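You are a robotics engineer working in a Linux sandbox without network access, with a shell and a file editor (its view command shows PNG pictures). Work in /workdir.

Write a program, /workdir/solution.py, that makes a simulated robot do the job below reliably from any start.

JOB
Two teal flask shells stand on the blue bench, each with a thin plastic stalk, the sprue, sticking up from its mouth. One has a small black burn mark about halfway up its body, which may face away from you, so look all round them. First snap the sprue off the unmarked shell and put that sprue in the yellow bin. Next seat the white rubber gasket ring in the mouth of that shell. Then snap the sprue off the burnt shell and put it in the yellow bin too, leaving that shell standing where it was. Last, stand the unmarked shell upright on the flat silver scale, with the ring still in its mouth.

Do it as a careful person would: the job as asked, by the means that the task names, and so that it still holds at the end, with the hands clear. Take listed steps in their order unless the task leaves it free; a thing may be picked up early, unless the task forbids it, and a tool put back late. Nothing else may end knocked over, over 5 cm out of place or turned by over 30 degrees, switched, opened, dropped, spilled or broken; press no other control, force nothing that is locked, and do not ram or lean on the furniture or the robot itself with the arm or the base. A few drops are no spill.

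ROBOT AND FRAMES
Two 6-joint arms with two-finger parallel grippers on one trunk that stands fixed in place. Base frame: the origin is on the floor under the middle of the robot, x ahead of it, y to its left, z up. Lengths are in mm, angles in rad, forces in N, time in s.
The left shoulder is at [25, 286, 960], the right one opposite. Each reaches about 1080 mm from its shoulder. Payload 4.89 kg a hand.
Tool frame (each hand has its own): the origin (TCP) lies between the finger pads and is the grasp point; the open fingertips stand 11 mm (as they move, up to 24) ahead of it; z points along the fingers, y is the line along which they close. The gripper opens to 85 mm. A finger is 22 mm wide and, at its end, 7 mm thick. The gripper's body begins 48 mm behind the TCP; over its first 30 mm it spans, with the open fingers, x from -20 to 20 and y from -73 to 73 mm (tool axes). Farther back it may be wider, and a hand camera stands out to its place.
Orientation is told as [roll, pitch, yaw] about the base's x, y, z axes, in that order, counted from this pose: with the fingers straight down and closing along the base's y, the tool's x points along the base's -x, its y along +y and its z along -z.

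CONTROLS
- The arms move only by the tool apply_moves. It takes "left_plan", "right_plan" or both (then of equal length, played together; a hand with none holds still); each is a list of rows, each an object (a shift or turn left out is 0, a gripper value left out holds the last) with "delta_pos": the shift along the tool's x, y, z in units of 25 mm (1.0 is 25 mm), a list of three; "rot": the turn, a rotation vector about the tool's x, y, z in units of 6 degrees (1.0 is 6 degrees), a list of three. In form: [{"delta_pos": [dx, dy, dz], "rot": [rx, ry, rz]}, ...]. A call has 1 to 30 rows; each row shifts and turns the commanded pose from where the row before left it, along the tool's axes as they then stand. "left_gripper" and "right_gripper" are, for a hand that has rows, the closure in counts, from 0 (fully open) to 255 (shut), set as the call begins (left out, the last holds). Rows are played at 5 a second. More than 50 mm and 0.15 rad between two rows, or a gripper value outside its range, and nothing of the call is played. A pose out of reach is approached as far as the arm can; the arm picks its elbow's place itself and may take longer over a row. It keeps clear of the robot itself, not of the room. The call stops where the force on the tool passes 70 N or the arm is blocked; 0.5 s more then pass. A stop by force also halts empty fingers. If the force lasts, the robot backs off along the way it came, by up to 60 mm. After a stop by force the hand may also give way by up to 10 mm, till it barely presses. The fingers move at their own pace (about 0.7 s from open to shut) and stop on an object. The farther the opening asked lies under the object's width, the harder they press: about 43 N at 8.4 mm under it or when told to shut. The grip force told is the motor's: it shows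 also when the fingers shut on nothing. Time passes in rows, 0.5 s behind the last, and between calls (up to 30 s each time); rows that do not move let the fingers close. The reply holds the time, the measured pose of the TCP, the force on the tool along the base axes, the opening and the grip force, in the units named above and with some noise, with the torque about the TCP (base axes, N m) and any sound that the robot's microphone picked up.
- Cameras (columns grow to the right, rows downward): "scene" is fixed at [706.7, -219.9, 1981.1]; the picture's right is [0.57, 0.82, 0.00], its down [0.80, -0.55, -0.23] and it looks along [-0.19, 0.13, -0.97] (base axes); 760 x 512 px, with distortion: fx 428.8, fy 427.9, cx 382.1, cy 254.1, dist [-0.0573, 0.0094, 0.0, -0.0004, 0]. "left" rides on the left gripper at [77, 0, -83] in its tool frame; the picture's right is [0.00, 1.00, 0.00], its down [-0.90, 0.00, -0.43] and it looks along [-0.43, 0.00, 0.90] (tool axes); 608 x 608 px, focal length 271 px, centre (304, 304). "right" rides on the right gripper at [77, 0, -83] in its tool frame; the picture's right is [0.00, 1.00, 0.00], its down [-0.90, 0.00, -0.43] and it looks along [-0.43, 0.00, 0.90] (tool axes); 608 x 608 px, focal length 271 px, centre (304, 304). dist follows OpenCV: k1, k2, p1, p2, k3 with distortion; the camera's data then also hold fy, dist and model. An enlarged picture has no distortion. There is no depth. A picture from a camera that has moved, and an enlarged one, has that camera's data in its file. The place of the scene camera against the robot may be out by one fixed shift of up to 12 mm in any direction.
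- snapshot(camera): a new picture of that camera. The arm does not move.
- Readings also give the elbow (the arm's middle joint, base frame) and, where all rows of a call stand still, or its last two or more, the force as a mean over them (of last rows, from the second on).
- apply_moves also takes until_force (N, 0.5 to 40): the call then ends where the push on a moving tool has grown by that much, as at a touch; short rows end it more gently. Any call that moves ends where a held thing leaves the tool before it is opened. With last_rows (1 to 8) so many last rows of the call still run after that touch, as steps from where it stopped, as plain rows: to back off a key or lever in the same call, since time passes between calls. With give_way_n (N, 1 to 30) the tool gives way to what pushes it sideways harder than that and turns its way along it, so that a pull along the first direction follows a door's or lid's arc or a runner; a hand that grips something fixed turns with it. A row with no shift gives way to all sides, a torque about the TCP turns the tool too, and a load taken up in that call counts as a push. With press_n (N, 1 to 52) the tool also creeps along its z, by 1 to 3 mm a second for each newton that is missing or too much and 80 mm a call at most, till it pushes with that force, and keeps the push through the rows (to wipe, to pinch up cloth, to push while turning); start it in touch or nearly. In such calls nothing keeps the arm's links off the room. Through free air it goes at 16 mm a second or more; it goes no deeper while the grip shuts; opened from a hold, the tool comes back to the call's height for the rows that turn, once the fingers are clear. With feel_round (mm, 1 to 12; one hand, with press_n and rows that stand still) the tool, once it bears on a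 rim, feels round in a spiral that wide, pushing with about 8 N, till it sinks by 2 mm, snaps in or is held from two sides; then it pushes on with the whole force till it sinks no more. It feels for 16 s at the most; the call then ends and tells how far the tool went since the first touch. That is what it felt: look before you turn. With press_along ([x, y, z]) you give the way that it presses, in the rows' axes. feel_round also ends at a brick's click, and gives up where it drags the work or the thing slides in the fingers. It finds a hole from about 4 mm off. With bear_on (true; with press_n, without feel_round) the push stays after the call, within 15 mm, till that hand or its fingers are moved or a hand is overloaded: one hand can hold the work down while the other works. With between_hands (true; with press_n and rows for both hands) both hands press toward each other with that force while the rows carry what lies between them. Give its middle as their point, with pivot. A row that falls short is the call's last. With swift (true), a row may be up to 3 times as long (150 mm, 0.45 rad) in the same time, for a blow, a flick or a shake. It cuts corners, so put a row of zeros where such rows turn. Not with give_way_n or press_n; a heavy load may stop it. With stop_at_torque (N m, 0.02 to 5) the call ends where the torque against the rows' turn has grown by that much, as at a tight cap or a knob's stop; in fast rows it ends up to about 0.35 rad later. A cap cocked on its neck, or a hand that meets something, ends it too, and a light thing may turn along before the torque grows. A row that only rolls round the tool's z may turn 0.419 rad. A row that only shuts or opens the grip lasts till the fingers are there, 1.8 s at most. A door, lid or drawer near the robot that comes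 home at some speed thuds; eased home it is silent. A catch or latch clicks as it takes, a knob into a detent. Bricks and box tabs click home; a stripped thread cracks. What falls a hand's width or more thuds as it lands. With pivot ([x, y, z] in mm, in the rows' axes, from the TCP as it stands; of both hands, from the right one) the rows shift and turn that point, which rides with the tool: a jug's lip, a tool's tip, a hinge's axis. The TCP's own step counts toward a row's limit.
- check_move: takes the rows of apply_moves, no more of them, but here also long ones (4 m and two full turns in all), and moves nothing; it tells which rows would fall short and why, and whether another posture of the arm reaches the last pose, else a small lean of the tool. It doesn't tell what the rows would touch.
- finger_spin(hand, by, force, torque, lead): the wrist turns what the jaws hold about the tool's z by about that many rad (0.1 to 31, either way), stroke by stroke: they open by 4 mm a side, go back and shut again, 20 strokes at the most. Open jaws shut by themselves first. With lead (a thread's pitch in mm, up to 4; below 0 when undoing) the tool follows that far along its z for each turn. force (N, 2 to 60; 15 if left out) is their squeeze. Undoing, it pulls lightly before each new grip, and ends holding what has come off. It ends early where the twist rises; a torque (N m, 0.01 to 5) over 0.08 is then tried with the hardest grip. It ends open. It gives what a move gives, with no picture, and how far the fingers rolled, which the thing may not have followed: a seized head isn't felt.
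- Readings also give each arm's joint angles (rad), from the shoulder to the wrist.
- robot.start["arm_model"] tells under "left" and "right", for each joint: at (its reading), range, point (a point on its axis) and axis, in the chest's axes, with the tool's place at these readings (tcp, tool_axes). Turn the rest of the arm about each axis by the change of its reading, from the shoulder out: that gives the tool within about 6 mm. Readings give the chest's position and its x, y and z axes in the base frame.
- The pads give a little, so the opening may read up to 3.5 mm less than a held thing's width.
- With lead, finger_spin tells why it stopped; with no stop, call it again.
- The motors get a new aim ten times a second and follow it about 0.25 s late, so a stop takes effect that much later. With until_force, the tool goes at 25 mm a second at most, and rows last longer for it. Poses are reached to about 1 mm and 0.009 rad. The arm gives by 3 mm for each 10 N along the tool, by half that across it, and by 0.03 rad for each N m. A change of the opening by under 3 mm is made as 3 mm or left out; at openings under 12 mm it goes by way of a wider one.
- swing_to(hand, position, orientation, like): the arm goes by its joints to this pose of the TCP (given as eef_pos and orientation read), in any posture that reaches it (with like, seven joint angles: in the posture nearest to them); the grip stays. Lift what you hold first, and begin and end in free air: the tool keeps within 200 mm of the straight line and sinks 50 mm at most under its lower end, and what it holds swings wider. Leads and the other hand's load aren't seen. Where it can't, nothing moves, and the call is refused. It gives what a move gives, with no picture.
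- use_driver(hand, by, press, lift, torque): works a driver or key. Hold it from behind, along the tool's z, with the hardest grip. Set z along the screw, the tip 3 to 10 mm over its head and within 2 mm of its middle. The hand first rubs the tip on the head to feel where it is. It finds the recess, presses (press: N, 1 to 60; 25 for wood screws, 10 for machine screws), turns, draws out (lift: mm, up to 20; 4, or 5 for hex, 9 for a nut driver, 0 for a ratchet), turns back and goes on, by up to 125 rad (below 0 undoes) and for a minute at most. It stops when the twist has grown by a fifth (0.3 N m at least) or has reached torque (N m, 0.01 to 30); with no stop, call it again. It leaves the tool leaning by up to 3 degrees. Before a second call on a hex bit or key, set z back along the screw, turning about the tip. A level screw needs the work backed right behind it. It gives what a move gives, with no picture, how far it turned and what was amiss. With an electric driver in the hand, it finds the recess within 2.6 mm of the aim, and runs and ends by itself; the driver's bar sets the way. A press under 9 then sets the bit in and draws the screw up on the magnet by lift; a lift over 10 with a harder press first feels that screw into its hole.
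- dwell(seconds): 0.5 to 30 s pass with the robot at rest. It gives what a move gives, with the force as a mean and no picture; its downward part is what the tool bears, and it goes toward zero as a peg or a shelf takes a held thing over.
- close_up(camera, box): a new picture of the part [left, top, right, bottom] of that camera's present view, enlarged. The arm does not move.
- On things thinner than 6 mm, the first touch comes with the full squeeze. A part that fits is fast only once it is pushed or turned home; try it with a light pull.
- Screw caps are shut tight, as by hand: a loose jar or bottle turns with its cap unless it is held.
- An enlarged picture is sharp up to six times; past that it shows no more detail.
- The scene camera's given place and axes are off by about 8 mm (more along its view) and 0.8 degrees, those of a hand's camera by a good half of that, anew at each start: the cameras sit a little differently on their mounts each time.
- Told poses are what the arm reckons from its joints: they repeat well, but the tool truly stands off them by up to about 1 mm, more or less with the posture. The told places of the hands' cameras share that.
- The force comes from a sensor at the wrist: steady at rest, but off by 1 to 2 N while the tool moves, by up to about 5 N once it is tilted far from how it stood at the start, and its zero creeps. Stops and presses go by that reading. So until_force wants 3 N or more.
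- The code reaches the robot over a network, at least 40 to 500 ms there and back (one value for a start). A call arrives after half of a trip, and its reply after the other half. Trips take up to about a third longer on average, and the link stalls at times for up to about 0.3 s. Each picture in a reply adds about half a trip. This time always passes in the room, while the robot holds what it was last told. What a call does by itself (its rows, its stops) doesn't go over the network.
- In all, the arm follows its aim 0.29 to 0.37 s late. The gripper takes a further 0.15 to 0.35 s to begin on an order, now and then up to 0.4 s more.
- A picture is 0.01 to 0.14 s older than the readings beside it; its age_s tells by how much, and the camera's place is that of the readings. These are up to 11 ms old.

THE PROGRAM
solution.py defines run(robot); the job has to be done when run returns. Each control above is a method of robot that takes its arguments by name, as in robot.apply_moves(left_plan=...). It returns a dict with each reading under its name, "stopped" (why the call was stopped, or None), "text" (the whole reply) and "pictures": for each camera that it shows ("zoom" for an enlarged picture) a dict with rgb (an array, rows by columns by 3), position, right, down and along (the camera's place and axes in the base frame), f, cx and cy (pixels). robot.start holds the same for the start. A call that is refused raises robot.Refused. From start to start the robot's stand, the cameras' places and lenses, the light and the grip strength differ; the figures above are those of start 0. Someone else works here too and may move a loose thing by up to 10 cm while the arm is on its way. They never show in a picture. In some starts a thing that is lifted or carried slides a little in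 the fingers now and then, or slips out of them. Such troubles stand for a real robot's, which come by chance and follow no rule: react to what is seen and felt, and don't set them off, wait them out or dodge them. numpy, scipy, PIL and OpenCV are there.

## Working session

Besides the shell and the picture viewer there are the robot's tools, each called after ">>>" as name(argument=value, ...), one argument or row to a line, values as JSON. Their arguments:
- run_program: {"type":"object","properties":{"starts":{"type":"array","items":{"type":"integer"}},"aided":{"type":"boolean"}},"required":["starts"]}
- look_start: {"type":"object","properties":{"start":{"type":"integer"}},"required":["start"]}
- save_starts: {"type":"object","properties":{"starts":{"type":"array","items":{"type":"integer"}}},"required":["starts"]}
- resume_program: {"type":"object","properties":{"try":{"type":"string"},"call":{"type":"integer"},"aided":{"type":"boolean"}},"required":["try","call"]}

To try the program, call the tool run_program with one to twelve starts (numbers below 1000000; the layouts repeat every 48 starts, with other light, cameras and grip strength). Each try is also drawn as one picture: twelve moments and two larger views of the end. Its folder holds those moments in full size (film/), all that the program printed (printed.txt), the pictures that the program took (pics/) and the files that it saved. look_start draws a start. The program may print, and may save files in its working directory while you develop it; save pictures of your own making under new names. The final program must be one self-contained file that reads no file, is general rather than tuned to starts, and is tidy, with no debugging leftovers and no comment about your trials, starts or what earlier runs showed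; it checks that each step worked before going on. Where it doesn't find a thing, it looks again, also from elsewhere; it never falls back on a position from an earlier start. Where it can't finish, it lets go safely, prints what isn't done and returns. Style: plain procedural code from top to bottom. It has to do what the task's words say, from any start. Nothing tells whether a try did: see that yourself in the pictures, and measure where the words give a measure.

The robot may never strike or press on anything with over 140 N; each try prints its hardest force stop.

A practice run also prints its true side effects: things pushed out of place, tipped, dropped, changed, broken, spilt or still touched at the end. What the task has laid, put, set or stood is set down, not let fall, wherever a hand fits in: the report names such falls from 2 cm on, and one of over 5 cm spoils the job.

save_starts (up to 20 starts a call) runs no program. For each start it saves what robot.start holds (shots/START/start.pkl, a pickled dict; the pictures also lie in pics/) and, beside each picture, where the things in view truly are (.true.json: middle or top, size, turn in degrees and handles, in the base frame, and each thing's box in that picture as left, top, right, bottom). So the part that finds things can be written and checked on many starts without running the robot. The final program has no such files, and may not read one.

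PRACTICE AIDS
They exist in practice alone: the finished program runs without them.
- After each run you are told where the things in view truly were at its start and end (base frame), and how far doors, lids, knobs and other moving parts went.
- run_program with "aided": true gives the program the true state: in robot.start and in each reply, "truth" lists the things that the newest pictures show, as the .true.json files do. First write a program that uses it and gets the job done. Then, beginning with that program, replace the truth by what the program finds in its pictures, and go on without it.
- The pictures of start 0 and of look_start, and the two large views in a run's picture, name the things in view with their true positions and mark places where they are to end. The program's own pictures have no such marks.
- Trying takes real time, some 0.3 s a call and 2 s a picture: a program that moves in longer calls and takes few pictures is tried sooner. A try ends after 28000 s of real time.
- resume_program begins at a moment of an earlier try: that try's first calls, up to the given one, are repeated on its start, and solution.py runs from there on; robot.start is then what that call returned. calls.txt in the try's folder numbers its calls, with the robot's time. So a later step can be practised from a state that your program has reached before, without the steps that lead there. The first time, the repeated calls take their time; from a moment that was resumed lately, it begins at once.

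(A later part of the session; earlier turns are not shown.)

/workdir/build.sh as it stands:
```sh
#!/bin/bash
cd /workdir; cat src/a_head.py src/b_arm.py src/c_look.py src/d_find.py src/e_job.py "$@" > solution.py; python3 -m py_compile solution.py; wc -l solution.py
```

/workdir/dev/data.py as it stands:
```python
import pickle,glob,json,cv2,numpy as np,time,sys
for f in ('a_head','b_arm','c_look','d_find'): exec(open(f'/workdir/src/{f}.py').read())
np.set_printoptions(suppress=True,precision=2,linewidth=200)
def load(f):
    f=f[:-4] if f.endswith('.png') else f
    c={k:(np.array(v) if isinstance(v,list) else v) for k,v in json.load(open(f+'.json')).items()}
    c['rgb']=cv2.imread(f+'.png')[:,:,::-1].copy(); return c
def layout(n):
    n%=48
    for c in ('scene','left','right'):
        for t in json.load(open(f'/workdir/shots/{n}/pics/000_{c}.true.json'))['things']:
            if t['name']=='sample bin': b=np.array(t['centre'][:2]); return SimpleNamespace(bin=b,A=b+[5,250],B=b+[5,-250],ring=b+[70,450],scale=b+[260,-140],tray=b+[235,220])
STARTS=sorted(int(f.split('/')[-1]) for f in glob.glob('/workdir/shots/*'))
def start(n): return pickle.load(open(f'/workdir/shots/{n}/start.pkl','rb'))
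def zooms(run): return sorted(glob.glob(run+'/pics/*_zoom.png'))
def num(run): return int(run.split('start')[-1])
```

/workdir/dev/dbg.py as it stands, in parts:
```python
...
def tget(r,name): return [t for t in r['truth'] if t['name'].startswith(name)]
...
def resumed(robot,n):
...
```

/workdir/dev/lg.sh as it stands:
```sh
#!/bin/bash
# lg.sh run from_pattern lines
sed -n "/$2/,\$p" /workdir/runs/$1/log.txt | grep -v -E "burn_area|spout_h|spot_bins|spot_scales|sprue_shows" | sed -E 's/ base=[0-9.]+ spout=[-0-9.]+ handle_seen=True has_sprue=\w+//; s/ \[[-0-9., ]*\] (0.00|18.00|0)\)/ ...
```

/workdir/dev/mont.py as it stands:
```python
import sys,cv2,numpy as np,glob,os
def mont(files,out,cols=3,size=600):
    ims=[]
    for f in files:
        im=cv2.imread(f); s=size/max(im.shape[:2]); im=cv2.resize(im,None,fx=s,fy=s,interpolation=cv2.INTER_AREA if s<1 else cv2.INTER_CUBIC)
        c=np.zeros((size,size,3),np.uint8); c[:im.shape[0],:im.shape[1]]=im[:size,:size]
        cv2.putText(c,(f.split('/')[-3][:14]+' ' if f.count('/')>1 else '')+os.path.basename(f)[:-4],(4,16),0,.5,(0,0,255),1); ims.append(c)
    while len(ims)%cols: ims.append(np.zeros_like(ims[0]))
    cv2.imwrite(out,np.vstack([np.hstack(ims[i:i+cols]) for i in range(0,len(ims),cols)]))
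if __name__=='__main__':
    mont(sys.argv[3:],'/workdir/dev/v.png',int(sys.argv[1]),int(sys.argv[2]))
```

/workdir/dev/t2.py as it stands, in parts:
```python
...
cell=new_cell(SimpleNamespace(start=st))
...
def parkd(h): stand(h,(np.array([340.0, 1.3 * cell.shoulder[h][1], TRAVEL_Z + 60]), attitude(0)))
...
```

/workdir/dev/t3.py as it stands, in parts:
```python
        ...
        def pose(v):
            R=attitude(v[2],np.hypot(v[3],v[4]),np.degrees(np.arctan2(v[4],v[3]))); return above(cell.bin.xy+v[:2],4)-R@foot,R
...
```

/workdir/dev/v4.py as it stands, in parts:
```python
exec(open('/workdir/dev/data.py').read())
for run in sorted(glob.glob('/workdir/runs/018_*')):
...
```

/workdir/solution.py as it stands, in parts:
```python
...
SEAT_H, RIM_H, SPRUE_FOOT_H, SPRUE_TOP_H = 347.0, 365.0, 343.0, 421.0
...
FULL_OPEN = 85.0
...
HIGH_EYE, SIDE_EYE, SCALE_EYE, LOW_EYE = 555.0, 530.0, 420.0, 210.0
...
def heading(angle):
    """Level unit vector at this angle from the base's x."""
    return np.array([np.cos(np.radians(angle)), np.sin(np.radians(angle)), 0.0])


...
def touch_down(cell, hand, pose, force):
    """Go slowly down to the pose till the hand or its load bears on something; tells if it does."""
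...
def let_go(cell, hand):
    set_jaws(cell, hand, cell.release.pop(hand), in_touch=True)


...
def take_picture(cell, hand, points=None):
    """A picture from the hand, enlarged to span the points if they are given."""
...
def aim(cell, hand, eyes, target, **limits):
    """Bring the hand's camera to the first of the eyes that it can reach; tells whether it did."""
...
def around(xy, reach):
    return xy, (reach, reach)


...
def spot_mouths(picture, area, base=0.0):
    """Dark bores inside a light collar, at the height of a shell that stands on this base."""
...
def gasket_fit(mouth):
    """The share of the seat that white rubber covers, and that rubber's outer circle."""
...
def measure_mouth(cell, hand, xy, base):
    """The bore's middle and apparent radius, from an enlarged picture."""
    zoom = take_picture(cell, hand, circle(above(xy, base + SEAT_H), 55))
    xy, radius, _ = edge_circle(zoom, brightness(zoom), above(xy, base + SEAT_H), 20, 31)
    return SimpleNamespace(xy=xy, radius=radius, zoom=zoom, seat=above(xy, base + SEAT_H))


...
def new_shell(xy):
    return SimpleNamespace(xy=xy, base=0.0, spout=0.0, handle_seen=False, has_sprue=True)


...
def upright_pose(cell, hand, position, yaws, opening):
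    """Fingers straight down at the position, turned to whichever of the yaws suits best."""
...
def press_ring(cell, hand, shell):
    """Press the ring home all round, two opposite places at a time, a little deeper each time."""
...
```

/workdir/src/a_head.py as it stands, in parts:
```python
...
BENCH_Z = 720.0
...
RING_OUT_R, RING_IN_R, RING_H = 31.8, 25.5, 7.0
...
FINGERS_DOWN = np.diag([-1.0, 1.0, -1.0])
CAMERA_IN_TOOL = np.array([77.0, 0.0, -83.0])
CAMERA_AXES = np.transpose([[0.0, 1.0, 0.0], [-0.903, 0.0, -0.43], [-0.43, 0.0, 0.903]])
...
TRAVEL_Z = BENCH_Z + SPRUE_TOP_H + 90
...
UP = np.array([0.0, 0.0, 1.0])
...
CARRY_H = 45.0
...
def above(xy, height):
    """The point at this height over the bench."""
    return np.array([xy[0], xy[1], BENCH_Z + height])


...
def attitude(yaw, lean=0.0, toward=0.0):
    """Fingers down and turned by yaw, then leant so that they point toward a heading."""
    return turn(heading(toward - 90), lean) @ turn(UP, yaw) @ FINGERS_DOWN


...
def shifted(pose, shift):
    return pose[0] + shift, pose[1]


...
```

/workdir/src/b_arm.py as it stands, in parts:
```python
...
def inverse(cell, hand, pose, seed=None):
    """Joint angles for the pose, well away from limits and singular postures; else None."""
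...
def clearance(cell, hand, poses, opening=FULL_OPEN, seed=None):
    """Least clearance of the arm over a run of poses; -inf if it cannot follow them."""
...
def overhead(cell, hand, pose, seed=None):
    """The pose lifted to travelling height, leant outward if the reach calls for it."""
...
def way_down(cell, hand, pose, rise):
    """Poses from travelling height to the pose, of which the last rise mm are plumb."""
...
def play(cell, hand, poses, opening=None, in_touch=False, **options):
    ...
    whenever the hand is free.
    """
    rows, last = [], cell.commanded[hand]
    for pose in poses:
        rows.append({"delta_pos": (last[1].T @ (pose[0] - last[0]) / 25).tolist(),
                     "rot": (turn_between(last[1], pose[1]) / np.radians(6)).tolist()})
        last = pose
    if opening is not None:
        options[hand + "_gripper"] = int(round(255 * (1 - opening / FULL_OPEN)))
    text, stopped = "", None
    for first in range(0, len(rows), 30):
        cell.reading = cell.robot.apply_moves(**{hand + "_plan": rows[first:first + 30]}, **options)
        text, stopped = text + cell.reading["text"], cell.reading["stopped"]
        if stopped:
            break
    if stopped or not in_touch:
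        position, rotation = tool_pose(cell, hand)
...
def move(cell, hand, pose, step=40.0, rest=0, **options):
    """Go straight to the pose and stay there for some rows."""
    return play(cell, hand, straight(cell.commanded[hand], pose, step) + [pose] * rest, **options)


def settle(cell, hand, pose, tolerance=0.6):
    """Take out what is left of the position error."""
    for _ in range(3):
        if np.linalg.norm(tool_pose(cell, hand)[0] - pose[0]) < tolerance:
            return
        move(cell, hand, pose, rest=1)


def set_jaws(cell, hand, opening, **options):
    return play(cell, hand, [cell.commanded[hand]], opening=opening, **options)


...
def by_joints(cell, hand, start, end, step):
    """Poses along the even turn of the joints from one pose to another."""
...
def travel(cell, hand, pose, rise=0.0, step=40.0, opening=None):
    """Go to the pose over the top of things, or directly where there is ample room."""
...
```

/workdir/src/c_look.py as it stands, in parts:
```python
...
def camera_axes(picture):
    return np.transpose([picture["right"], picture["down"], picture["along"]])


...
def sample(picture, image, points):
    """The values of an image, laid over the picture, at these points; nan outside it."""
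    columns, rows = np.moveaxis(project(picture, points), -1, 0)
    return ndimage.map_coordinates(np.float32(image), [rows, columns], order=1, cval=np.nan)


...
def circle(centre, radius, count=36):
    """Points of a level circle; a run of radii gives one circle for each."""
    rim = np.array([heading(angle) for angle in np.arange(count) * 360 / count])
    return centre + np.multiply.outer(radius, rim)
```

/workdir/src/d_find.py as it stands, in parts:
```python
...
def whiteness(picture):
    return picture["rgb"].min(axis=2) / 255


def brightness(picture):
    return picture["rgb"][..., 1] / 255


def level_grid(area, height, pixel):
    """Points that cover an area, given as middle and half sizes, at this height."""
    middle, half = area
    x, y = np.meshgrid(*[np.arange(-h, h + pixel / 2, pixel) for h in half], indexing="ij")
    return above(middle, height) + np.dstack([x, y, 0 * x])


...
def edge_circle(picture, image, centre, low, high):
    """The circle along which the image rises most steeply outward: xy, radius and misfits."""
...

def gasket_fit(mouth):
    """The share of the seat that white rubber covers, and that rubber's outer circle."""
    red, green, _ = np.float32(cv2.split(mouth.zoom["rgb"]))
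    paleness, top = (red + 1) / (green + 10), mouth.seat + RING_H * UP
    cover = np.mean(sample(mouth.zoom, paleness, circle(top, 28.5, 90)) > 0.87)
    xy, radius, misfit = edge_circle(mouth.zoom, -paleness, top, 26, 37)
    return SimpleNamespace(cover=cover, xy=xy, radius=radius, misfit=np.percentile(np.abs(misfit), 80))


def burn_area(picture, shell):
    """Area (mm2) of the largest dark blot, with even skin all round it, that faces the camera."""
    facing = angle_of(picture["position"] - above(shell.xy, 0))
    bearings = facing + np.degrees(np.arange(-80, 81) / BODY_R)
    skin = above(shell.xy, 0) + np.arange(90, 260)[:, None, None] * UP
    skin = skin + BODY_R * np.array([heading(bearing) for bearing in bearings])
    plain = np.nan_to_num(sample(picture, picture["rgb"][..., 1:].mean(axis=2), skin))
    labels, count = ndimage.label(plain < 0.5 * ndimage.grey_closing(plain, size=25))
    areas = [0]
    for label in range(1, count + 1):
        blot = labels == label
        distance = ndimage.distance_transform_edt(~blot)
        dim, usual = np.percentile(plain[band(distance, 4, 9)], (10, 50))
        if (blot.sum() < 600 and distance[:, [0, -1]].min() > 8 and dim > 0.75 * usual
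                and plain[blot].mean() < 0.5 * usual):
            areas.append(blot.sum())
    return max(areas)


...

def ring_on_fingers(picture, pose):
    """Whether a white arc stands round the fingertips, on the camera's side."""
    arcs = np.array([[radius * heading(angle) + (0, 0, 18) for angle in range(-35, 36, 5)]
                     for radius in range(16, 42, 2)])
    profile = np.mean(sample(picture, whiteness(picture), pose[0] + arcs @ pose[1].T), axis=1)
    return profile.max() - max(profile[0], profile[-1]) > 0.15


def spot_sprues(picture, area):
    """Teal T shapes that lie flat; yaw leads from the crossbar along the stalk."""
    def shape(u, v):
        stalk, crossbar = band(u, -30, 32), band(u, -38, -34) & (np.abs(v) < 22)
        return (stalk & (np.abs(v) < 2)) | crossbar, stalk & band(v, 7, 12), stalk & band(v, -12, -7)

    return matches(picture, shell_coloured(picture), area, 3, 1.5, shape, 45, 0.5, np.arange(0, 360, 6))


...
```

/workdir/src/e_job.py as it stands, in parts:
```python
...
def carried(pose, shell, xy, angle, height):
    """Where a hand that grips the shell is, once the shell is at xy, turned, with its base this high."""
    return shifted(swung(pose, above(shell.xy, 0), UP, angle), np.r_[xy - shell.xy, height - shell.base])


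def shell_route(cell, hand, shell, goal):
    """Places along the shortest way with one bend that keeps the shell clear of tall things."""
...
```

```bash
cd /workdir; cat > dev/t5.py <<'E'
exec(open('/workdir/dev/t2.py').read().split("h=sys.argv")[0]); exec(open('/workdir/src/c_look.py').read()); exec(open('/workdir/src/d_find.py').read()); exec(open('/workdir/src/e_job.py').read())
def setup(dx,dy,sp=(False,False)):
    cell.shells=[SimpleNamespace(xy=np.array([585.+dx,y+dy]),spout=90,has_sprue=s,base=0.) for y,s in zip((150,-350),sp)]
    cell.bin=SimpleNamespace(xy=np.array([580.+dx,-100+dy]),yaw=90)
    parkd('left');parkd('right')
    return cell.shells[0],cell.shells[1],np.array([840.+dx,-240+dy])
if __name__=='__main__':
  for dx,dy in ((0,0),(50,50),(50,100)):
    A,B,goal=setup(dx,dy); cell.shells=[B]
    for hand in ('right','left'):
      route=shell_route(cell,hand,A,goal)
      print(dx,dy,hand,route[9])
      for lean in (-25,0,15,25,35,45):
        out=[]
        for skew,angle in itertools.product((-15,0,15),(0,-30,-45,-60,-75,-90,30,60,90)):
            grip=above(A.xy,353),attitude(A.spout+skew+180,lean,A.spout+skew)
            way=[carried(grip,A,xy,s*angle,CARRY_H) for xy,s in zip(route,np.linspace(0,1,len(route)))]
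            c=clearance(cell,hand,[shifted(grip,60*UP),grip,*way[::2],shifted(way[-1],55*UP)])
            if c>0: out.append((skew,angle,int(c)))
        print('   ',lean,out[:10])
E
python3 dev/t5.py; cat dev/e13.py | head -30
```

```text
0 0 right [762.5 105. ]
    -25 []
    0 []
    15 [(-15, 0, 162), (-15, -30, 176), (-15, -45, 181), (-15, -60, 184), (0, -30, 164), (0, -45, 171), (0, -60, 177), (0, -75, 181), (15, -45, 156), (15, -60, 165)]
    25 [(-15, 0, 173), (-15, -30, 175), (-15, -45, 166), (-15, -60, 162), (0, 0, 161), (0, -30, 174), (0, -45, 176), (0, -60, 166), (0, -75, 162), (15, -30, 163)]
    35 [(-15, 0, 157), (-15, -30, 138), (-15, -45, 126), (-15, -60, 120), (0, 0, 158), (0, -30, 155), (0, -45, 138), (0, -60, 126), (0, -75, 120), (15, -30, 159)]
    45 [(-15, 0, 112), (-15, -30, 94), (-15, -45, 83), (0, 0, 114), (0, -30, 114), (0, -45, 96), (0, -60, 83), (15, -30, 135), (15, -45, 119), (15, -60, 96)]
0 0 left [762.5 105. ]
    -25 []
    0 []
    15 []
    25 []
    35 []
    45 []
50 50 right [812.5 155. ]
    -25 []
    0 []
    15 []
    25 []
    35 [(-15, 0, 127), (-15, -30, 134), (-15, -45, 124), (0, -30, 129), (0, -45, 133), (0, -60, 124), (15, -60, 130), (15, -75, 124)]
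    45 [(-15, 0, 110), (-15, -30, 90), (-15, -45, 81), (0, -30, 110), (0, -45, 92), (0, -60, 81), (15, -30, 107), (15, -45, 112), (15, -60, 92), (15, -75, 81)]
50 50 left [812.5 155. ]
    -25 []
    0 []
    15 []
    25 []
    35 []
    45 []
50 100 right [812.5 205. ]
    -25 []
    0 []
    15 []
    25 []
    35 [(-15, -30, 117), (-15, -45, 122), (0, -60, 118)]
    45 [(-15, 0, 98), (-15, -30, 87), (-15, -45, 79), (0, -30, 98), (0, -45, 89), (0, -60, 79), (15, -45, 89), (15, -60, 89), (15, -75, 79)]
50 100 left [812.5 205. ]
    -25 []
    0 []
    15 []
    25 []
    35 []
    45 []
def note(cell,tag,cam='scene'):
    r=cell.robot.snapshot(camera=cam); out=[]
    k=0
    for t in r['truth']:
        n=t['name']
        if 'centre' not in t or not n.startswith(('untri','flask','sample','gasket r','bench scale','sprue')) or 'tare' in n: continue
        c=np.array(t['centre'])
        if n=='sprue': out.append(('sp',t['centre'])); continue
        if np.linalg.norm(c-cell.seen.get(n,c))>4: out.append((n[:8],t['centre'],t.get('yaw')))
        cell.seen[n]=c
        if n.startswith(('untri','flask')): cell.sh[n[0]].xy=c[:2]-24*heading(t['yaw'])[:2]; cell.sh[n[0]].spout=t['yaw']+180
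        if n.startswith('sample'): cell.bin.xy=c[:2]
        if n.startswith('gasket r'): cell.ring=c[:2]; cell.ringz=(c[2],t['top_z'])
        if n.startswith('bench'): cell.scale=c[:2]
    cell.log.append(f"{tag} t={cell.reading['t']} {out}")
    if [o for o in out if o[0]!='sp']: print(tag,[o for o in out if o[0]!='sp'])
def trim(cell,shell):
    h='left'
    take_turn(cell,'left')
    def plan():
        opts=[]
        for lean,toward in [(0,-90),(0,-45)]+list(itertools.product((20,35,45),(-75,-60,-45,-30))):
            R=attitude(toward+180,lean,toward); opts.append(((above(shell.xy,412)-14*R[:,2],R),lean*.2))
        return best_pose(cell,h,opts,60,30,enough=20)
    g=plan(); travel(cell,h,shifted(g,70*UP),opening=70); note(cell,'hover',h)
    cell.parked.discard('right')
    def hp(): return (above(shell.xy-118*heading(shell.spout)[:2],258),attitude(shell.spout,22,shell.spout))
    hold=hp(); travel(cell,'right',shifted(hold,-70*hold[1][:,2]),opening=55); note(cell,'prehold',h); take_picture(cell,h,circle(above(shell.xy,SEAT_H),55))
    hold=hp(); move(cell,'right',shifted(hold,-70*hold[1][:,2])); move(cell,'right',hold,step=20); settle(cell,'right',hold); set_jaws(cell,'right',0)
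    if abs(opening_of(cell,'right')-26)>2: print('handle w',opening_of(cell,'right'))
```

```bash
cd /workdir; for r in runs/0{11,17,18,19,21}_start*; do echo == $r $(ls $r | tr '\n' ' '); grep -h -E "truth (sample|flask|bench|parts|tray|pli)" $r/log.txt 2>/dev/null | head -4; done 2>/dev/null | cut -c1-140 | head -60; cat runs/021_start12/printed.txt; grep -E "truth|stays_put" runs/021_start12/log.txt | cut -c1-120
```

```text
== runs/011_start0 calls.txt film film.png pics printed.txt solution.py
== runs/011_start10 calls.txt film film.png pics printed.txt solution.py
== runs/011_start15 calls.txt film film.png pics printed.txt solution.py
== runs/011_start20 calls.txt film film.png pics printed.txt solution.py
== runs/011_start25 calls.txt film film.png pics printed.txt solution.py
== runs/011_start5 calls.txt film film.png pics printed.txt solution.py
== runs/017_start1 calls.txt film film.png pics printed.txt solution.py
== runs/017_start3 calls.txt film film.png pics printed.txt solution.py
== runs/018_start1 calls.txt film film.png log.txt pics printed.txt solution.py
== runs/018_start2 calls.txt film film.png log.txt pics printed.txt solution.py
== runs/018_start3 calls.txt film film.png log.txt pics printed.txt solution.py
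== runs/018_start4 calls.txt film film.png log.txt pics printed.txt solution.py
== runs/018_start6 calls.txt film film.png log.txt pics printed.txt solution.py
== runs/018_start7 calls.txt film film.png log.txt pics printed.txt solution.py
== runs/019_start0 calls.txt film film.png log.txt pics printed.txt solution.py
 288.0 c137    truth flask shell with a black burn mark [585.0, -374.0, 903.0] -90.0 0
== runs/021_start11 calls.txt film film.png log.txt pics printed.txt solution.py
== runs/021_start12 calls.txt film film.png log.txt pics printed.txt solution.py
 312.0 c157    truth flask shell with a black burn mark [635.0, -325.0, 903.0] -89.0 0
== runs/021_start13 calls.txt film film.png log.txt pics printed.txt solution.py
== runs/021_start14 calls.txt film film.png log.txt pics printed.txt solution.py
 277.5 c138    truth flask shell with a black burn mark [634.0, -375.0, 903.0] -90.0 0
== runs/021_start16 calls.txt film film.png log.txt pics printed.txt solution.py
 259.4 c132    truth flask shell with a black burn mark [585.0, -323.0, 905.0] -90.0 1
 260.7 c133    truth flask shell with a black burn mark [585.0, -324.0, 903.0] -90.0 0
== runs/021_start17 calls.txt film film.png log.txt pics printed.txt solution.py
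== runs/021_start8 calls.txt film film.png log.txt pics printed.txt solution.py
== runs/021_start9 calls.txt film film.png log.txt pics printed.txt solution.py
 284.5 c144    truth flask shell with a black burn mark [636.0, -373.0, 905.0] -90.0 1
 285.8 c145    truth flask shell with a black burn mark [635.0, -374.0, 903.0] -90.0 0
The job is done.
The right hand could not be drawn back.
t 408.1 {'pick_up_ring': 2, 'find': 15}
  87.7 c40 stays_put(left {xy=[635.8, 200.4] base=0.00 spout=90.00 handle_seen=True has_sprue=True}) -> True
  96.4 c43 stays_put(left {xy=[635.8, 200.4] base=0.00 spout=90.00 handle_seen=True has_sprue=True}) -> True
 179.7 c86    truth gasket ring [740.0, 401.0, 724.0] None None
 200.6 c97    truth gasket ring [739.0, 402.0, 763.0] None None
 202.0 c99    truth gasket ring [714.0, 200.0, 1172.0] None None
 207.1 c102    truth gasket ring [637.0, 200.0, 1107.0] None None
 215.5 c104    truth gasket ring [637.0, 201.0, 1106.0] None None
 217.9 c106    truth gasket ring [636.0, 200.0, 1089.0] None None
 220.7 c108    truth gasket ring [636.0, 199.0, 1083.0] None None
 224.6 c111    truth gasket ring [636.0, 200.0, 1080.0] None None
 236.6 c117    truth gasket ring [637.0, 200.0, 1074.0] None None
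 287.9 c142 stays_put(left {xy=[634.7, -299.8] base=0.00 spout=91.00 handle_seen=True has_sprue=True}) -> True
 293.4 c144 stays_put(left {xy=[634.7, -299.8] base=0.00 spout=91.00 handle_seen=True has_sprue=True}) -> True
 312.0 c157    truth flask shell with a black burn mark [635.0, -325.0, 903.0] -89.0 0
 374.4 c181 stays_put(right {xy=[636.3, 199.8] base=0.00 spout=90.00 handle_seen=True has_sprue=False}) -> True
 383.8 c188    truth untrimmed flask shell [838.0, -38.0, 947.0] -123.0 0
 383.8 c188    truth gasket ring [849.0, -18.0, 1115.0] None None
 390.6 c189    truth untrimmed flask shell [872.0, -208.0, 948.0] -135.0 1
 390.6 c189    truth gasket ring [887.0, -191.0, 1116.0] None None
 395.8 c192    truth untrimmed flask shell [871.0, -208.0, 921.0] -135.0 1
 395.8 c192    truth gasket ring [886.0, -191.0, 1089.0] None None
 401.2 c195    truth gasket ring [890.0, -191.0, 1089.0] None None
```

```bash
cd /workdir; cat runs/023_start11/printed.txt | cut -c1-330; cat > dev/t6.py <<'E'
exec(open('/workdir/dev/t5.py').read().split("if __name__")[0])
import glob,json
for n,hand,d in ((12,'right',(50,50)),(8,'right',(50,100)),(17,'right',(50,50)),(11,'left',(0,50))):
    A,B,goal=setup(*d)
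    if n==12: A.xy=goal; A.base=18
    f=sorted(glob.glob(f'runs/021_start{n}/pics/*_{hand}.json'))[-1]; c=json.load(open(f))
    R=np.transpose([c['right'],c['down'],c['along']])@np.linalg.inv(CAMERA_AXES); R=Rotation.from_matrix(R).as_matrix(); p=np.array(c['position'])-R@CAMERA_IN_TOOL
    print(n,p,Rotation.from_matrix(R@FINGERS_DOWN).as_euler('xyz',degrees=True),inverse(cell,hand,(p,R)),overhead(cell,hand,(p,R)) is None)
    goalp=(np.array([340.0, 1.3 * cell.shoulder[hand][1], TRAVEL_Z + 60]),attitude(0))
    print(inverse(cell,hand,goalp), way_down(cell,hand,goalp,0) is None)
    P=by_joints(cell,hand,(p,R),goalp,40); print(len(P), max(np.linalg.norm(a[0]-b[0]) for a,b in zip(P,P[1:])),clearance(cell,hand,P[::2]))
print(st['arm_model']['right']['range'])
E
python3 dev/t6.py; ls runs/021_start11/pics | tail -30 | tr '\n' ' '
```

```text
W 37 743.7 spread [20, 20, 20, 20] w 37.2 0.0 Fz 0.7 | lift [20, 20, 20, 20] w 37.2 0.0 Fz -0.4 | shaken [20, 20, 20, 20] w 37.2 0.1 Fz 0.1 | off [48, 47, 48, 48] w 22.3 0.1 Fz -0.4 | 
W 40 743.6 spread [20, 20, 20, 20] w 40.3 0.2 Fz 0.6 | lift [19, 19, 19, 19] w 40.3 0.0 Fz -0.1 | shaken [20, 20, 20, 20] w 40.3 0.1 Fz 0.0 | off [48, 47, 48, 48] w 22.3 0.0 Fz 0.3 | 
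W 43 743.8 spread [19, 20, 19, 19] w 43.2 0.0 Fz 0.1 | lift [19, 20, 19, 19] w 43.2 0.0 Fz 0.1 | shaken [19, 19, 20, 19] w 43.2 0.0 Fz 0.5 | off [47, 48, 48, 47] w 22.3 0.2 Fz -0.3 | 
W 46 743.6 spread [19, 19, 19, 19] w 46.3 0.0 Fz 0.7 | lift [19, 18, 19, 19] w 46.3 0.1 Fz -0.1 | shaken [19, 19, 19, 19] w 46.3 0.1 Fz -0.2 | off [47, 48, 48, 47] w 22.1 0.0 Fz -0.4 | 
12 [ 841.73 -222.87 1194.01] [   3.6    14.51 -149.26] [0.06 0.65 0.   0.65 1.56 1.51 2.68] False
[-0.87 -0.41  0.    1.5   1.08  1.57 -0.87] False
30 28.865235965574758 126.15400557088984
8 [ 612.75  202.14 1176.87] [   2.93   14.82 -119.41] [0.67 0.73 0.   0.56 1.55 1.52 2.77] False
[-0.87 -0.41  0.    1.5   1.08  1.57 -0.87] False
33 39.56270044822783 118.07571947244318
17 [ 612.4   151.91 1177.04] [   3.4    14.79 -119.31] [0.62 0.59 0.   0.79 1.64 1.52 2.71] False
[-0.87 -0.41  0.    1.5   1.08  1.57 -0.87] False
29 39.636270742390266 117.54711006278845
11 [ 764.23 -176.98 1164.76] [ -2.43  29.82 134.42] [0.53 0.86 0.   0.49 1.86 1.48 2.91] False
[-0.87 -0.41  0.    1.5   1.08  1.57 -0.87] False
36 39.678222523460214 165.03136163892722
[[-2.96706, 2.96706], [-1.65806, 1.95477], [0.0, 0.0], [0.03491, 2.86234], [-1.15192, 4.76475], [-2.96706, 2.96706], [-3.05433, 3.05433]]
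093_zoom.json 093_zoom.png 100_left.json 100_left.png 103_left.json 103_left.png 104_zoom.json 104_zoom.png 142_left.json 142_left.png 144_scene.json 144_scene.png 146_left.json 146_left.png 148_left.json 148_left.png 150_left.json 150_left.png 152_left.json 152_left.png 155_left.json 155_left.png 157_left.json 157_left.png 159_left.json 159_left.png 161_left.json 161_left.png 164_left.json 164_left.png 
```

```bash
cd /workdir; ls runs/023_start11/pics/*.png | head -20 | tr '\n' ' '; dev/lg.sh 021_start11 "pick_up_ring\|ring_on_f" 22; dev/lg.sh 021_start13 "ring_on_f" 14; python3 dev/mont.py 4 380 $(ls runs/023_start11/pics/*_left.png | sed -n '2p;3p;7p;11p') runs/021_start11/pics/{100_left,103_left,104_zoom,142_left}.png
```

```text
runs/023_start11/pics/096_zoom.png runs/023_start11/pics/107_left.png runs/023_start11/pics/109_left.png runs/023_start11/pics/112_left.png runs/023_start11/pics/116_left.png runs/023_start11/pics/124_left.png runs/023_start11/pics/126_left.png runs/023_start11/pics/129_left.png runs/023_start11/pics/133_left.png runs/023_start11/pics/140_left.png runs/023_start11/pics/142_left.png runs/023_start11/pics/144_left.png runs/023_start11/pics/149_left.png runs/023_start11/pics/156_left.png runs/023_start11/pics/158_left.png runs/023_start11/pics/160_left.png runs/023_start11/pics/164_left.png  171.3 c81 ring_on_fingers(pic ([649.7, 401.8, 783.7],M)) -> True
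 171.3 c81 pick_up_ring(left None) -> [649.0, 401.1]
 171.3 c82    truth gasket ring [651.0, 201.0, 1161.0] None None
 176.2 c83 find(left shell 555.00 [584.3, 201.7] 347.00) -> {xy=[583.9, 201.3] yaw=0 score=0.57}
 176.2 c84 measure_mouth(left) -> {xy=[584.3, 201.6] radius=27.09}
 176.2 c85    truth gasket ring [589.0, 210.0, 1078.0] None None
 186.1 c88 !! ['touch 7
 186.1 c88    truth gasket ring [592.0, 213.0, 1074.0] None None
 190.4 c90 touch_down(left ([584.3, 201.6, 1092.0],M) 3) -> True at [583.8, 201.7, 1098.2]
 190.4 c91    truth gasket ring [588.0, 210.0, 1072.0] None None
 192.6 c92 lay_ring(left {xy=[584.3, 201.6]}) -> None
 199.2 c97    truth gasket ring [589.0, 213.0, 1066.0] None None
 200.9 c98    truth untrimmed flask shell [585.0, 176.0, 903.0] -91.0 0
 200.9 c98    truth gasket ring [590.0, 209.0, 1074.0] None None
 201.9 c99    truth gasket ring [591.0, 205.0, 1071.0] None None
 205.0 c100    truth gasket ring [590.0, 205.0, 1066.0] None None
 206.9 c101    truth gasket ring [590.0, 206.0, 1074.0] None None
 208.1 c102    truth gasket ring [584.0, 210.0, 1073.0] None None
 213.5 c105    truth gasket ring [584.0, 212.0, 1063.0] None None
 215.7 c106    truth gasket ring [583.0, 209.0, 1073.0] None None
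 216.8 c107    truth gasket ring [577.0, 206.0, 1072.0] None None
 218.8 c108    truth gasket ring [578.0, 207.0, 1064.0] None None
 185.2 c84 ring_on_fingers(pic ([700.5, 450.7, 783.4],M)) -> True
 185.2 c84 pick_up_ring(left None) -> [699.6, 450.6]
 185.2 c85    truth gasket ring [650.0, 446.0, 723.0] None None
 190.5 c86 find(left shell 555.00 [634.8, 250.9] 347.00) -> {xy=[634.4, 251.5] yaw=0 score=0.66}
 190.5 c87 measure_mouth(left) -> {xy=[634.8, 250.6] radius=27.00}
 203.2 c91 touch_down(left ([634.8, 250.6, 1092.0],M) 3) -> False at [635.2, 251.0, 1092.3]
 206.1 c93 lay_ring(left {xy=[634.8, 250.6]}) -> None
 252.3 c117 press_ring(left {xy=[634.8, 250.6]}) -> None
 254.6 c119 find(left shell 555.00 [634.8, 250.6] 347.00) -> {xy=[634.4, 252.2] yaw=0 score=0.65}
 254.6 c120 measure_mouth(left) -> {xy=[635.3, 251.2] radius=27.01}
 254.6 c120 gasket_fit({xy=[635.3, 251.2] radius=27.01}) -> {cover=0.00 xy=[635.8, 251.3] radius=29.21 misfit=2.68}
 254.6 c120 is_seated({xy=[635.3, 251.2] radius=27.01}) -> False
 254.6 c120 gasket_fit({xy=[635.3, 251.2] radius=27.01}) -> {cover=0.00 xy=[635.8, 251.3] radius=29.21 misfit=2.68}
 260.8 c122 spot_rings(pic ([699.6, 450.6],(335.25,335.25))) -> ({xy=[649.3, 446.8] yaw=0 score=0.66})
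```

View /workdir/dev/v.png

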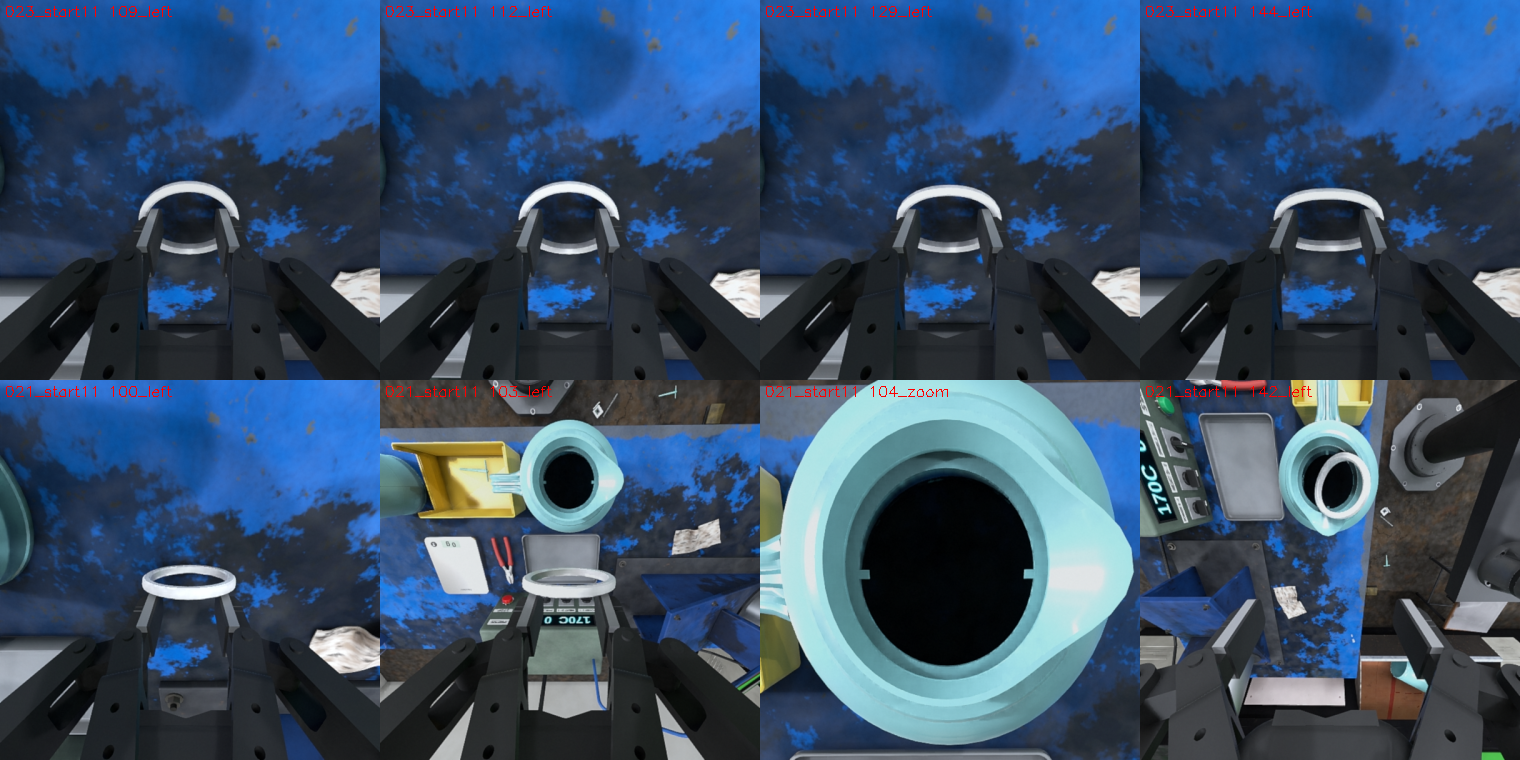

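```bash
cd /workdir; python3 - <<'E'
import re
p='src/b_arm.py'; s=open(p).read()
s=s.replace('''int(round(255 * (1 - opening / FULL_OPEN)))''','''int(round(255 * max(1 - opening / FULL_OPEN, 0)))''')
open(p,'w').write(s)
E
cat > dev/e17.py <<'E'

def run(robot):
    cell=resumed(robot,11); h='left'
    A=new_shell(np.array([584.5,200.8])); A.spout=90; A.has_sprue=False; cell.shells=[A]; cell.parked={'right'}
    def look(tag):
        aim(cell,h,[above(A.xy,HIGH_EYE)],above(A.xy,SEAT_H))
        pic=take_picture(cell,h); f=spot_mouths(pic,around(A.xy,100)); m=measure_mouth(cell,h,A.xy,0); g=gasket_fit(m)
        r=robot.snapshot(camera=h); t=tget(r,'gasket r')[0]
        print(tag,[(x.xy.round(),round(float(x.score),2)) for x in f],m.xy.round(1),round(m.radius,1),'fit',round(g.cover,2),g.xy.round(1),round(g.radius,1),round(g.misfit,2),t['centre'],[c[2] for c in t['corners']])
        return g
    g=look('laid')
    for yaw in (90,0):
        top=upright_pose(cell,h,above(A.xy,SEAT_H+55),[yaw,yaw+180],34)
        off=np.r_[(g.xy-A.xy)*0.7,0] if yaw==90 else np.zeros(3)
        travel(cell,h,shifted(top,off),opening=0); settle(cell,h,shifted(top,off))
        low=(above(A.xy,SEAT_H+20),top[1])
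        print(move(cell,h,shifted(low,off),step=8,until_force=5)[1])
        move(cell,h,low,step=3,in_touch=True)
        for w in (20,28,34): set_jaws(cell,h,w,in_touch=True)
        print(cell.reading[h+'_ft_force'])
        set_jaws(cell,h,15); move(cell,h,top,step=10)
        look('centred')
    press_ring(cell,h,A); look('pressed')
E
cat src/{a_head,b_arm,c_look,d_find,e_job}.py dev/dbg.py dev/e17.py > solution.py; sed -n '88,94p' runs/021_start11/calls.txt
```

```text
88 188.0 s apply_moves
89 189.0 s apply_moves
90 190.4 s dwell
91 191.5 s apply_moves
92 192.6 s apply_moves
93 195.8 s apply_moves
94 196.9 s apply_moves
```

>>> resume_program(
  try="021_start11",
  call=92,
  aided=true,
)

```text
start 11: the program ran to its end; ended at 277 s after 61 calls; force stops 0; side effects: none; picture: runs/024_start11/film.png
truly, at the start (base frame, mm): untrimmed flask shell middle [585.0, 176.0, 903.0], turned -90.0 degrees; sprue middle [585.0, 200.0, 1102.0], turned -90.0 degrees; sample bin middle [580.0, -50.0, 782.0], turned 0.0 degrees; gasket ring middle [650.0, 400.0, 723.0]; shell top [585.0, 200.0, 1067.0], turned -90.0 degrees; flask shell with a black burn mark middle [585.0, -324.0, 903.0], turned -90.0 degrees; sprue middle [585.0, -300.0, 1102.0], turned -90.0 degrees; bench scale middle [840.0, -190.0, 729.0], turned -90.0 degrees
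truly, at the end (base frame, mm): untrimmed flask shell middle [585.0, 177.0, 903.0], turned -91.0 degrees; sprue middle [546.0, -67.0, 727.0], turned 176.0 degrees; sample bin middle [580.0, -50.0, 782.0], turned 0.0 degrees; gasket ring middle [578.0, 176.0, 723.0]; shell top [585.0, 201.0, 1067.0], turned -91.0 degrees; flask shell with a black burn mark middle [585.0, -324.0, 903.0], turned -90.0 degrees; sprue middle [585.0, -300.0, 1102.0], turned -90.0 degrees; bench scale middle [840.0, -190.0, 729.0], turned -90.0 degrees
truly, parts that move: power switch of the foil press turns from 0 (shut) to 90 (open) degrees: 90 at the start, 90 to 90 on the way, 90 at the end; heat switch of the foil press turns from 0 (shut) to 90 (open) degrees: 90 at the start, 90 to 90 on the way, 90 at the end; dwell switch of the foil press turns from 0 (shut) to 90 (open) degrees: 0 at the start, 0 to 0 on the way, 0 at the end; stamp button of the foil press slides from 0 (shut) to 6 (open) mm: -0 at the start, -0 to -0 on the way, -0 at the end; heated die of the foil press slides from 0 (shut) to 56 (open) mm: -0 at the start, -0 to -0 on the way, -0 at the end
laid [(array([586., 194.]), 0.44)] [585.7 198.8] 24.3 fit 0.47 [587.3 202.2] 30.4 2.32 [588.0, 210.0, 1072.0] [1087.0, 1092.0, 1059.0, 1062.0]
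None
[-0.2, -0.8, -0.3]
centred [(array([584., 194.]), 0.43)] [585.1 196.5] 26.4 fit 0.44 [586.7 199. ] 33.6 3.61 [588.0, 210.0, 1071.0] [1086.0, 1090.0, 1056.0, 1052.0]
None
[0.2, -0.2, 0.4]
centred [(array([576., 201.]), 0.41)] [579.1 201.2] 26.2 fit 0.19 [576.7 200.1] 29.1 3.56 [587.0, 210.0, 1071.0] [1090.0, 1082.0, 1053.0, 1062.0]
pressed [(array([584., 210.]), 0.54)] [584.7 201.4] 25.0 fit 0.0 [583.2 197.3] 32.1 4.07 [578.0, 176.0, 723.0] [724.0, 723.0, 724.0, 724.0]
```

```bash
cd /workdir; cat > dev/e17.py <<'E'

def run(robot):
    cell=resumed(robot,11); h='left'
    A=new_shell(np.array([584.5,200.8])); A.spout=90; A.has_sprue=False; cell.shells=[A]; cell.parked={'right'}
    def rz(tag):
        r=robot.snapshot(camera=h); t=tget(r,'gasket r')[0]
        print(tag,t['centre'],[c[2] for c in t['corners']],cell.reading[h+'_eef_pos'],cell.reading[h+'_gripper_width'],cell.reading[h+'_ft_force'])
    aim(cell,h,[above(A.xy,HIGH_EYE)],above(A.xy,SEAT_H)); m=measure_mouth(cell,h,A.xy,0)
    hi=69; xy=A.xy+4*heading(hi)[:2]
    top=upright_pose(cell,h,above(xy,SEAT_H+55),[hi,hi+180],44)
    travel(cell,h,top,opening=15); settle(cell,h,top)
    low=(above(xy,SEAT_H+22.5),top[1])
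    print(move(cell,h,low,step=8,until_force=5)[1]); rz('in')
    for w in (28,36,40,44): set_jaws(cell,h,w,in_touch=True)
    rz('spread')
    move(cell,h,top,step=5); rz('lift')
    g=(above([650,400],24),top[1]); cell.release[h]=24
    travel(cell,h,shifted(g,50*UP),rise=30,step=25); rz('carried')
    touch_down(cell,h,g,3); rz('down'); let_go(cell,h); move(cell,h,shifted(g,50*UP),step=10); rz('off')
E
cat src/{a_head,b_arm,c_look,d_find,e_job}.py dev/dbg.py dev/e17.py > solution.py
```

```text
(no output)
```

>>> resume_program(
  try="021_start11",
  call=92,
  aided=true,
)

```text
start 11: the program ran to its end; ended at 232 s after 26 calls; force stops 0; side effects: none; picture: runs/025_start11/film.png
truly, at the start (base frame, mm): untrimmed flask shell middle [585.0, 176.0, 903.0], turned -90.0 degrees; sprue middle [585.0, 200.0, 1102.0], turned -90.0 degrees; sample bin middle [580.0, -50.0, 782.0], turned 0.0 degrees; gasket ring middle [650.0, 400.0, 723.0]; shell top [585.0, 200.0, 1067.0], turned -90.0 degrees; flask shell with a black burn mark middle [585.0, -324.0, 903.0], turned -90.0 degrees; sprue middle [585.0, -300.0, 1102.0], turned -90.0 degrees; bench scale middle [840.0, -190.0, 729.0], turned -90.0 degrees
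truly, at the end (base frame, mm): untrimmed flask shell middle [587.0, 186.0, 903.0], turned -91.0 degrees; sprue middle [546.0, -67.0, 727.0], turned 176.0 degrees; sample bin middle [580.0, -50.0, 782.0], turned 0.0 degrees; gasket ring middle [643.0, 415.0, 723.0]; shell top [588.0, 210.0, 1067.0], turned -91.0 degrees; flask shell with a black burn mark middle [585.0, -324.0, 903.0], turned -90.0 degrees; sprue middle [585.0, -300.0, 1102.0], turned -90.0 degrees; bench scale middle [840.0, -190.0, 729.0], turned -90.0 degrees; white rag middle [745.0, 612.0, 724.0], its own corners [[758.0, 694.0, 728.0], [802.0, 549.0, 722.0], [718.0, 539.0, 724.0], [683.0, 662.0, 723.0]], 91% lying open; gasket tray middle [815.0, 170.0, 731.0], turned -90.0 degrees; power switch of the foil press middle [934.0, 255.0, 785.0], turned to 90.0 degrees (shut 0.0, open 90.0); heat switch of the foil press middle [934.0, 185.0, 785.0], turned to 90.0 degrees (shut 0.0, open 90.0); dwell switch of the foil press middle [934.0, 115.0, 785.0], turned to 0.0 degrees (shut 0.0, open 90.0)
truly, parts that move: power switch of the foil press turns from 0 (shut) to 90 (open) degrees: 90 at the start, 90 to 90 on the way, 90 at the end; heat switch of the foil press turns from 0 (shut) to 90 (open) degrees: 90 at the start, 90 to 90 on the way, 90 at the end; dwell switch of the foil press turns from 0 (shut) to 90 (open) degrees: 0 at the start, 0 to 0 on the way, 0 at the end
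None
in [588.0, 210.0, 1072.0] [1087.0, 1092.0, 1059.0, 1062.0] [585.9, 204.0, 1089.8] 15.1 [0.3, -0.7, 0.4]
spread [586.0, 209.0, 1077.0] [1086.0, 1088.0, 1057.0, 1059.0] [585.9, 204.4, 1090.3] 45.1 [0.2, -1.3, 1.2]
lift [589.0, 213.0, 1102.0] [1108.0, 1108.0, 1098.0, 1095.0] [586.0, 204.9, 1121.8] 44.4 [0.6, -0.6, 0.0]
carried [654.0, 408.0, 773.0] [778.0, 779.0, 770.0, 767.0] [650.6, 399.8, 793.3] 44.4 [0.0, -0.4, 0.7]
down [654.0, 407.0, 728.0] [731.0, 732.0, 725.0, 723.0] [650.9, 399.7, 747.0] 44.4 [-0.3, 0.0, 4.5]
off [643.0, 415.0, 723.0] [724.0, 724.0, 723.0, 724.0] [649.8, 399.5, 793.6] 23.5 [0.5, -0.1, -0.4]
```

```bash
cd /workdir; cat > dev/v6.py <<'E'
exec(open('/workdir/dev/data.py').read())
def pose_of(c):
    R=camera_axes(c)@np.linalg.inv(CAMERA_AXES); R=Rotation.from_matrix(R).as_matrix(); return c['position']-R@CAMERA_IN_TOOL,R
def prof(f):
    c=load(f); p,R=pose_of(c)
    pts=np.array([[(x,y,19) for y in range(-8,9,2)] for x in range(-45,46,3)],float)@R.T+p
    red,green,_=np.float32(cv2.split(c['rgb']))
    w=sample(c,whiteness(c),pts).mean(axis=1); pl=sample(c,(red+1)/(green+10),pts).mean(axis=1)
    print(f[5:-9].replace('/pics',''),''.join(str(min(9,int(v*10))) for v in w),''.join(str(min(9,int(v*10))) for v in pl))
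if __name__=='__main__':
  for f in sys.argv[1:]: prof(f)
E
python3 dev/v6.py runs/023_start11/pics/{109,126,142}_left.png runs/021_start11/pics/100_left.png $(for n in 8 9 12 13 14 16 17; do python3 - <<E
import glob,json,numpy as np
for f in sorted(glob.glob('runs/021_start$n/pics/*_left.json')):
    if 860<json.load(open(f))['position'][2]<872: print(f[:-4]+'png')
E
done)
```

```text
023_start11/109 1111118742110000001100116870001 7777779988666666655566669994334
023_start11/126 2211116754111000001000149810011 7777779998776666655566689943334
023_start11/142 2211111875311010100000298300011 7777777999876666665556799733333
021_start11/100 1111112221111111199971118801111 4566777777777777799996559955444
021_start8/103 1222287541111111111111897111111 5667799987777777777775999654544
021_start9/100 1122289542222221111111896111111 4578899998888777777777999764444
021_start12/109 1112222973122222221187112222111 3356678998777788777799557766454
021_start12/122 2111111285311111111111117951111 7764533499866677777777779997777
021_start13/106 2299432222222211111159831111111 7899888888877777777689976544345
021_start13/157 2222222229441111113998112211111 7777666669886655557999555543333
021_start14/098 1122222984222222211111139811111 3567788999888888877776679964544
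021_start16/105 1111222983222222222112228831111 3456677998877888887777669975454
021_start17/109 2222475522111111111111179811111 6678999988777887777776599964444
```

```bash
cd /workdir; python3 - <<'E'
p='src/d_find.py'; s=open(p).read()
a=s.index('def ring_on_fingers'); b=s.index('def spot_sprues')
s=s[:a]+'''def ring_on_fingers(picture, pose):
    """Whether white rubber shows both before and behind the fingertips, as of a ring that hangs level."""
    for side in (1, -1):
        strip = np.array([[(side * x, y, 19.0) for y in range(-8, 9, 2)] for x in range(22, 33)])
        if sample(picture, rubber(picture), pose[0] + strip @ pose[1].T).mean(axis=1).max() < 0.7:
            return False
    return True


'''+s[b:]
s=s.replace('''def brightness(picture):''','''def paleness(picture):
    """Near 1 where there is no colour, and less on teal or blue."""
    red, green, _ = np.float32(cv2.split(picture["rgb"]))
    return (red + 1) / (green + 10)


def rubber(picture):
    return (paleness(picture) > 0.87) & (whiteness(picture) > 0.35)


def brightness(picture):''')
a=s.index('def gasket_fit'); b=s.index('def burn_area')
s=s[:a]+'''def gasket_fit(mouth):
    """The share of the seat that white rubber covers, and that rubber's outer circle and centroid."""
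    top, white = mouth.seat + RING_H * UP, rubber(mouth.zoom)
    xy, radius, misfit = edge_circle(mouth.zoom, -paleness(mouth.zoom), top, 26, 37)
    grid = level_grid(around(top, 44), top[2] - BENCH_Z, 1.0)
    seen = grid[(sample(mouth.zoom, white, grid) > 0.5) & (np.linalg.norm(grid - top, axis=2) < 44)]
    return SimpleNamespace(cover=np.mean(sample(mouth.zoom, white, circle(top, 28.5, 90)) > 0.5),
                           area=len(seen), centroid=seen.mean(axis=0) if len(seen) else top,
                           xy=xy, radius=radius, misfit=np.percentile(np.abs(misfit), 80))


'''+s[b:]
open(p,'w').write(s)
E
cat > dev/v7.py <<'E'
exec(open('/workdir/dev/v6.py').read().split("if __name__")[0])
rows=[]
for f in sorted(glob.glob('runs/02[1456789]_*/pics/*_zoom.png')+glob.glob('runs/019*/pics/*_zoom.png')):
    c=load(f)
    if c['position'][2]<1250 or abs(c['along'][2])<0.9 or c['f']<1000: continue
    base=18 if c['position'][2]>1285 else 0
    r=c['along']; P=c['position']+r*(BENCH_Z+base+SEAT_H-c['position'][2])/r[2]
    if c['position'][1]<-200 and not base: continue
    m=spot_mouths(c,around(P[:2],30),base)
    xy=m[0].xy if m else P[:2]
    xy,rad,_=edge_circle(c,brightness(c),above(xy,base+SEAT_H),20,31)
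    M=SimpleNamespace(xy=xy,radius=rad,zoom=c,seat=above(xy,base+SEAT_H)); g=gasket_fit(M)
    print(f[5:-9].replace('/pics',''),round(rad,1),'cov',round(g.cover,2),'area',g.area,(g.centroid[:2]-xy).round(1),round(g.radius,1),round(g.misfit,1))
E
python3 dev/v7.py | awk '$4>0 || $6>30'; python3 dev/v7.py | wc -l
```

```text
019_start0/065 24.1 cov 0.01 area 201 [-8.7 11.2] 32.8 3.6
019_start0/159 28.1 cov 0.09 area 377 [ -4.7 -13.5] 28.9 6.3
021_start11/056 28.7 cov 0.01 area 64 [21.3 30.1] 30.2 4.8
021_start12/061 27.8 cov 0.01 area 117 [ 5.4 21.6] 35.3 7.4
021_start12/181 24.7 cov 0.0 area 84 [ -5.4 -21.6] 31.2 3.1
021_start12/213 21.9 cov 0.08 area 715 [3.7 8.3] 27.1 6.5
021_start12/236 25.1 cov 0.13 area 1203 [9.4 1.5] 32.7 4.4
021_start13/061 25.2 cov 0.02 area 180 [ 5.2 21.3] 31.9 3.8
021_start14/058 24.2 cov 0.02 area 300 [-6.3 13.2] 34.8 5.3
021_start14/159 20.0 cov 0.0 area 82 [-18.2  32.8] 26.0 5.5
021_start14/214 25.3 cov 0.2 area 1182 [ 8.2 -2.6] 30.2 5.4
021_start16/059 28.1 cov 0.02 area 192 [ 5.7 19.1] 35.7 7.9
021_start16/154 24.9 cov 0.02 area 247 [  0.6 -15.2] 31.3 3.8
021_start17/061 25.5 cov 0.0 area 146 [-3.   5.1] 27.9 5.3
021_start17/168 25.3 cov 0.14 area 693 [ -0.5 -12.2] 32.7 4.9
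021_start17/200 27.0 cov 0.28 area 862 [-2.3  4.6] 34.5 6.2
021_start8/060 24.7 cov 0.0 area 109 [-1.7  5.6] 27.4 6.0
021_start8/166 22.8 cov 0.02 area 127 [-17.4  10.2] 26.8 5.3
021_start8/198 22.9 cov 0.1 area 613 [9. 4.] 28.8 4.1
021_start9/057 24.8 cov 0.01 area 260 [-9.2 12.1] 29.5 4.0
021_start9/164 20.0 cov 0.0 area 75 [-17.4  34.8] 26.0 3.1
021_start9/223 24.3 cov 0.39 area 1659 [ 5.5 -5.6] 30.2 3.8
22
```

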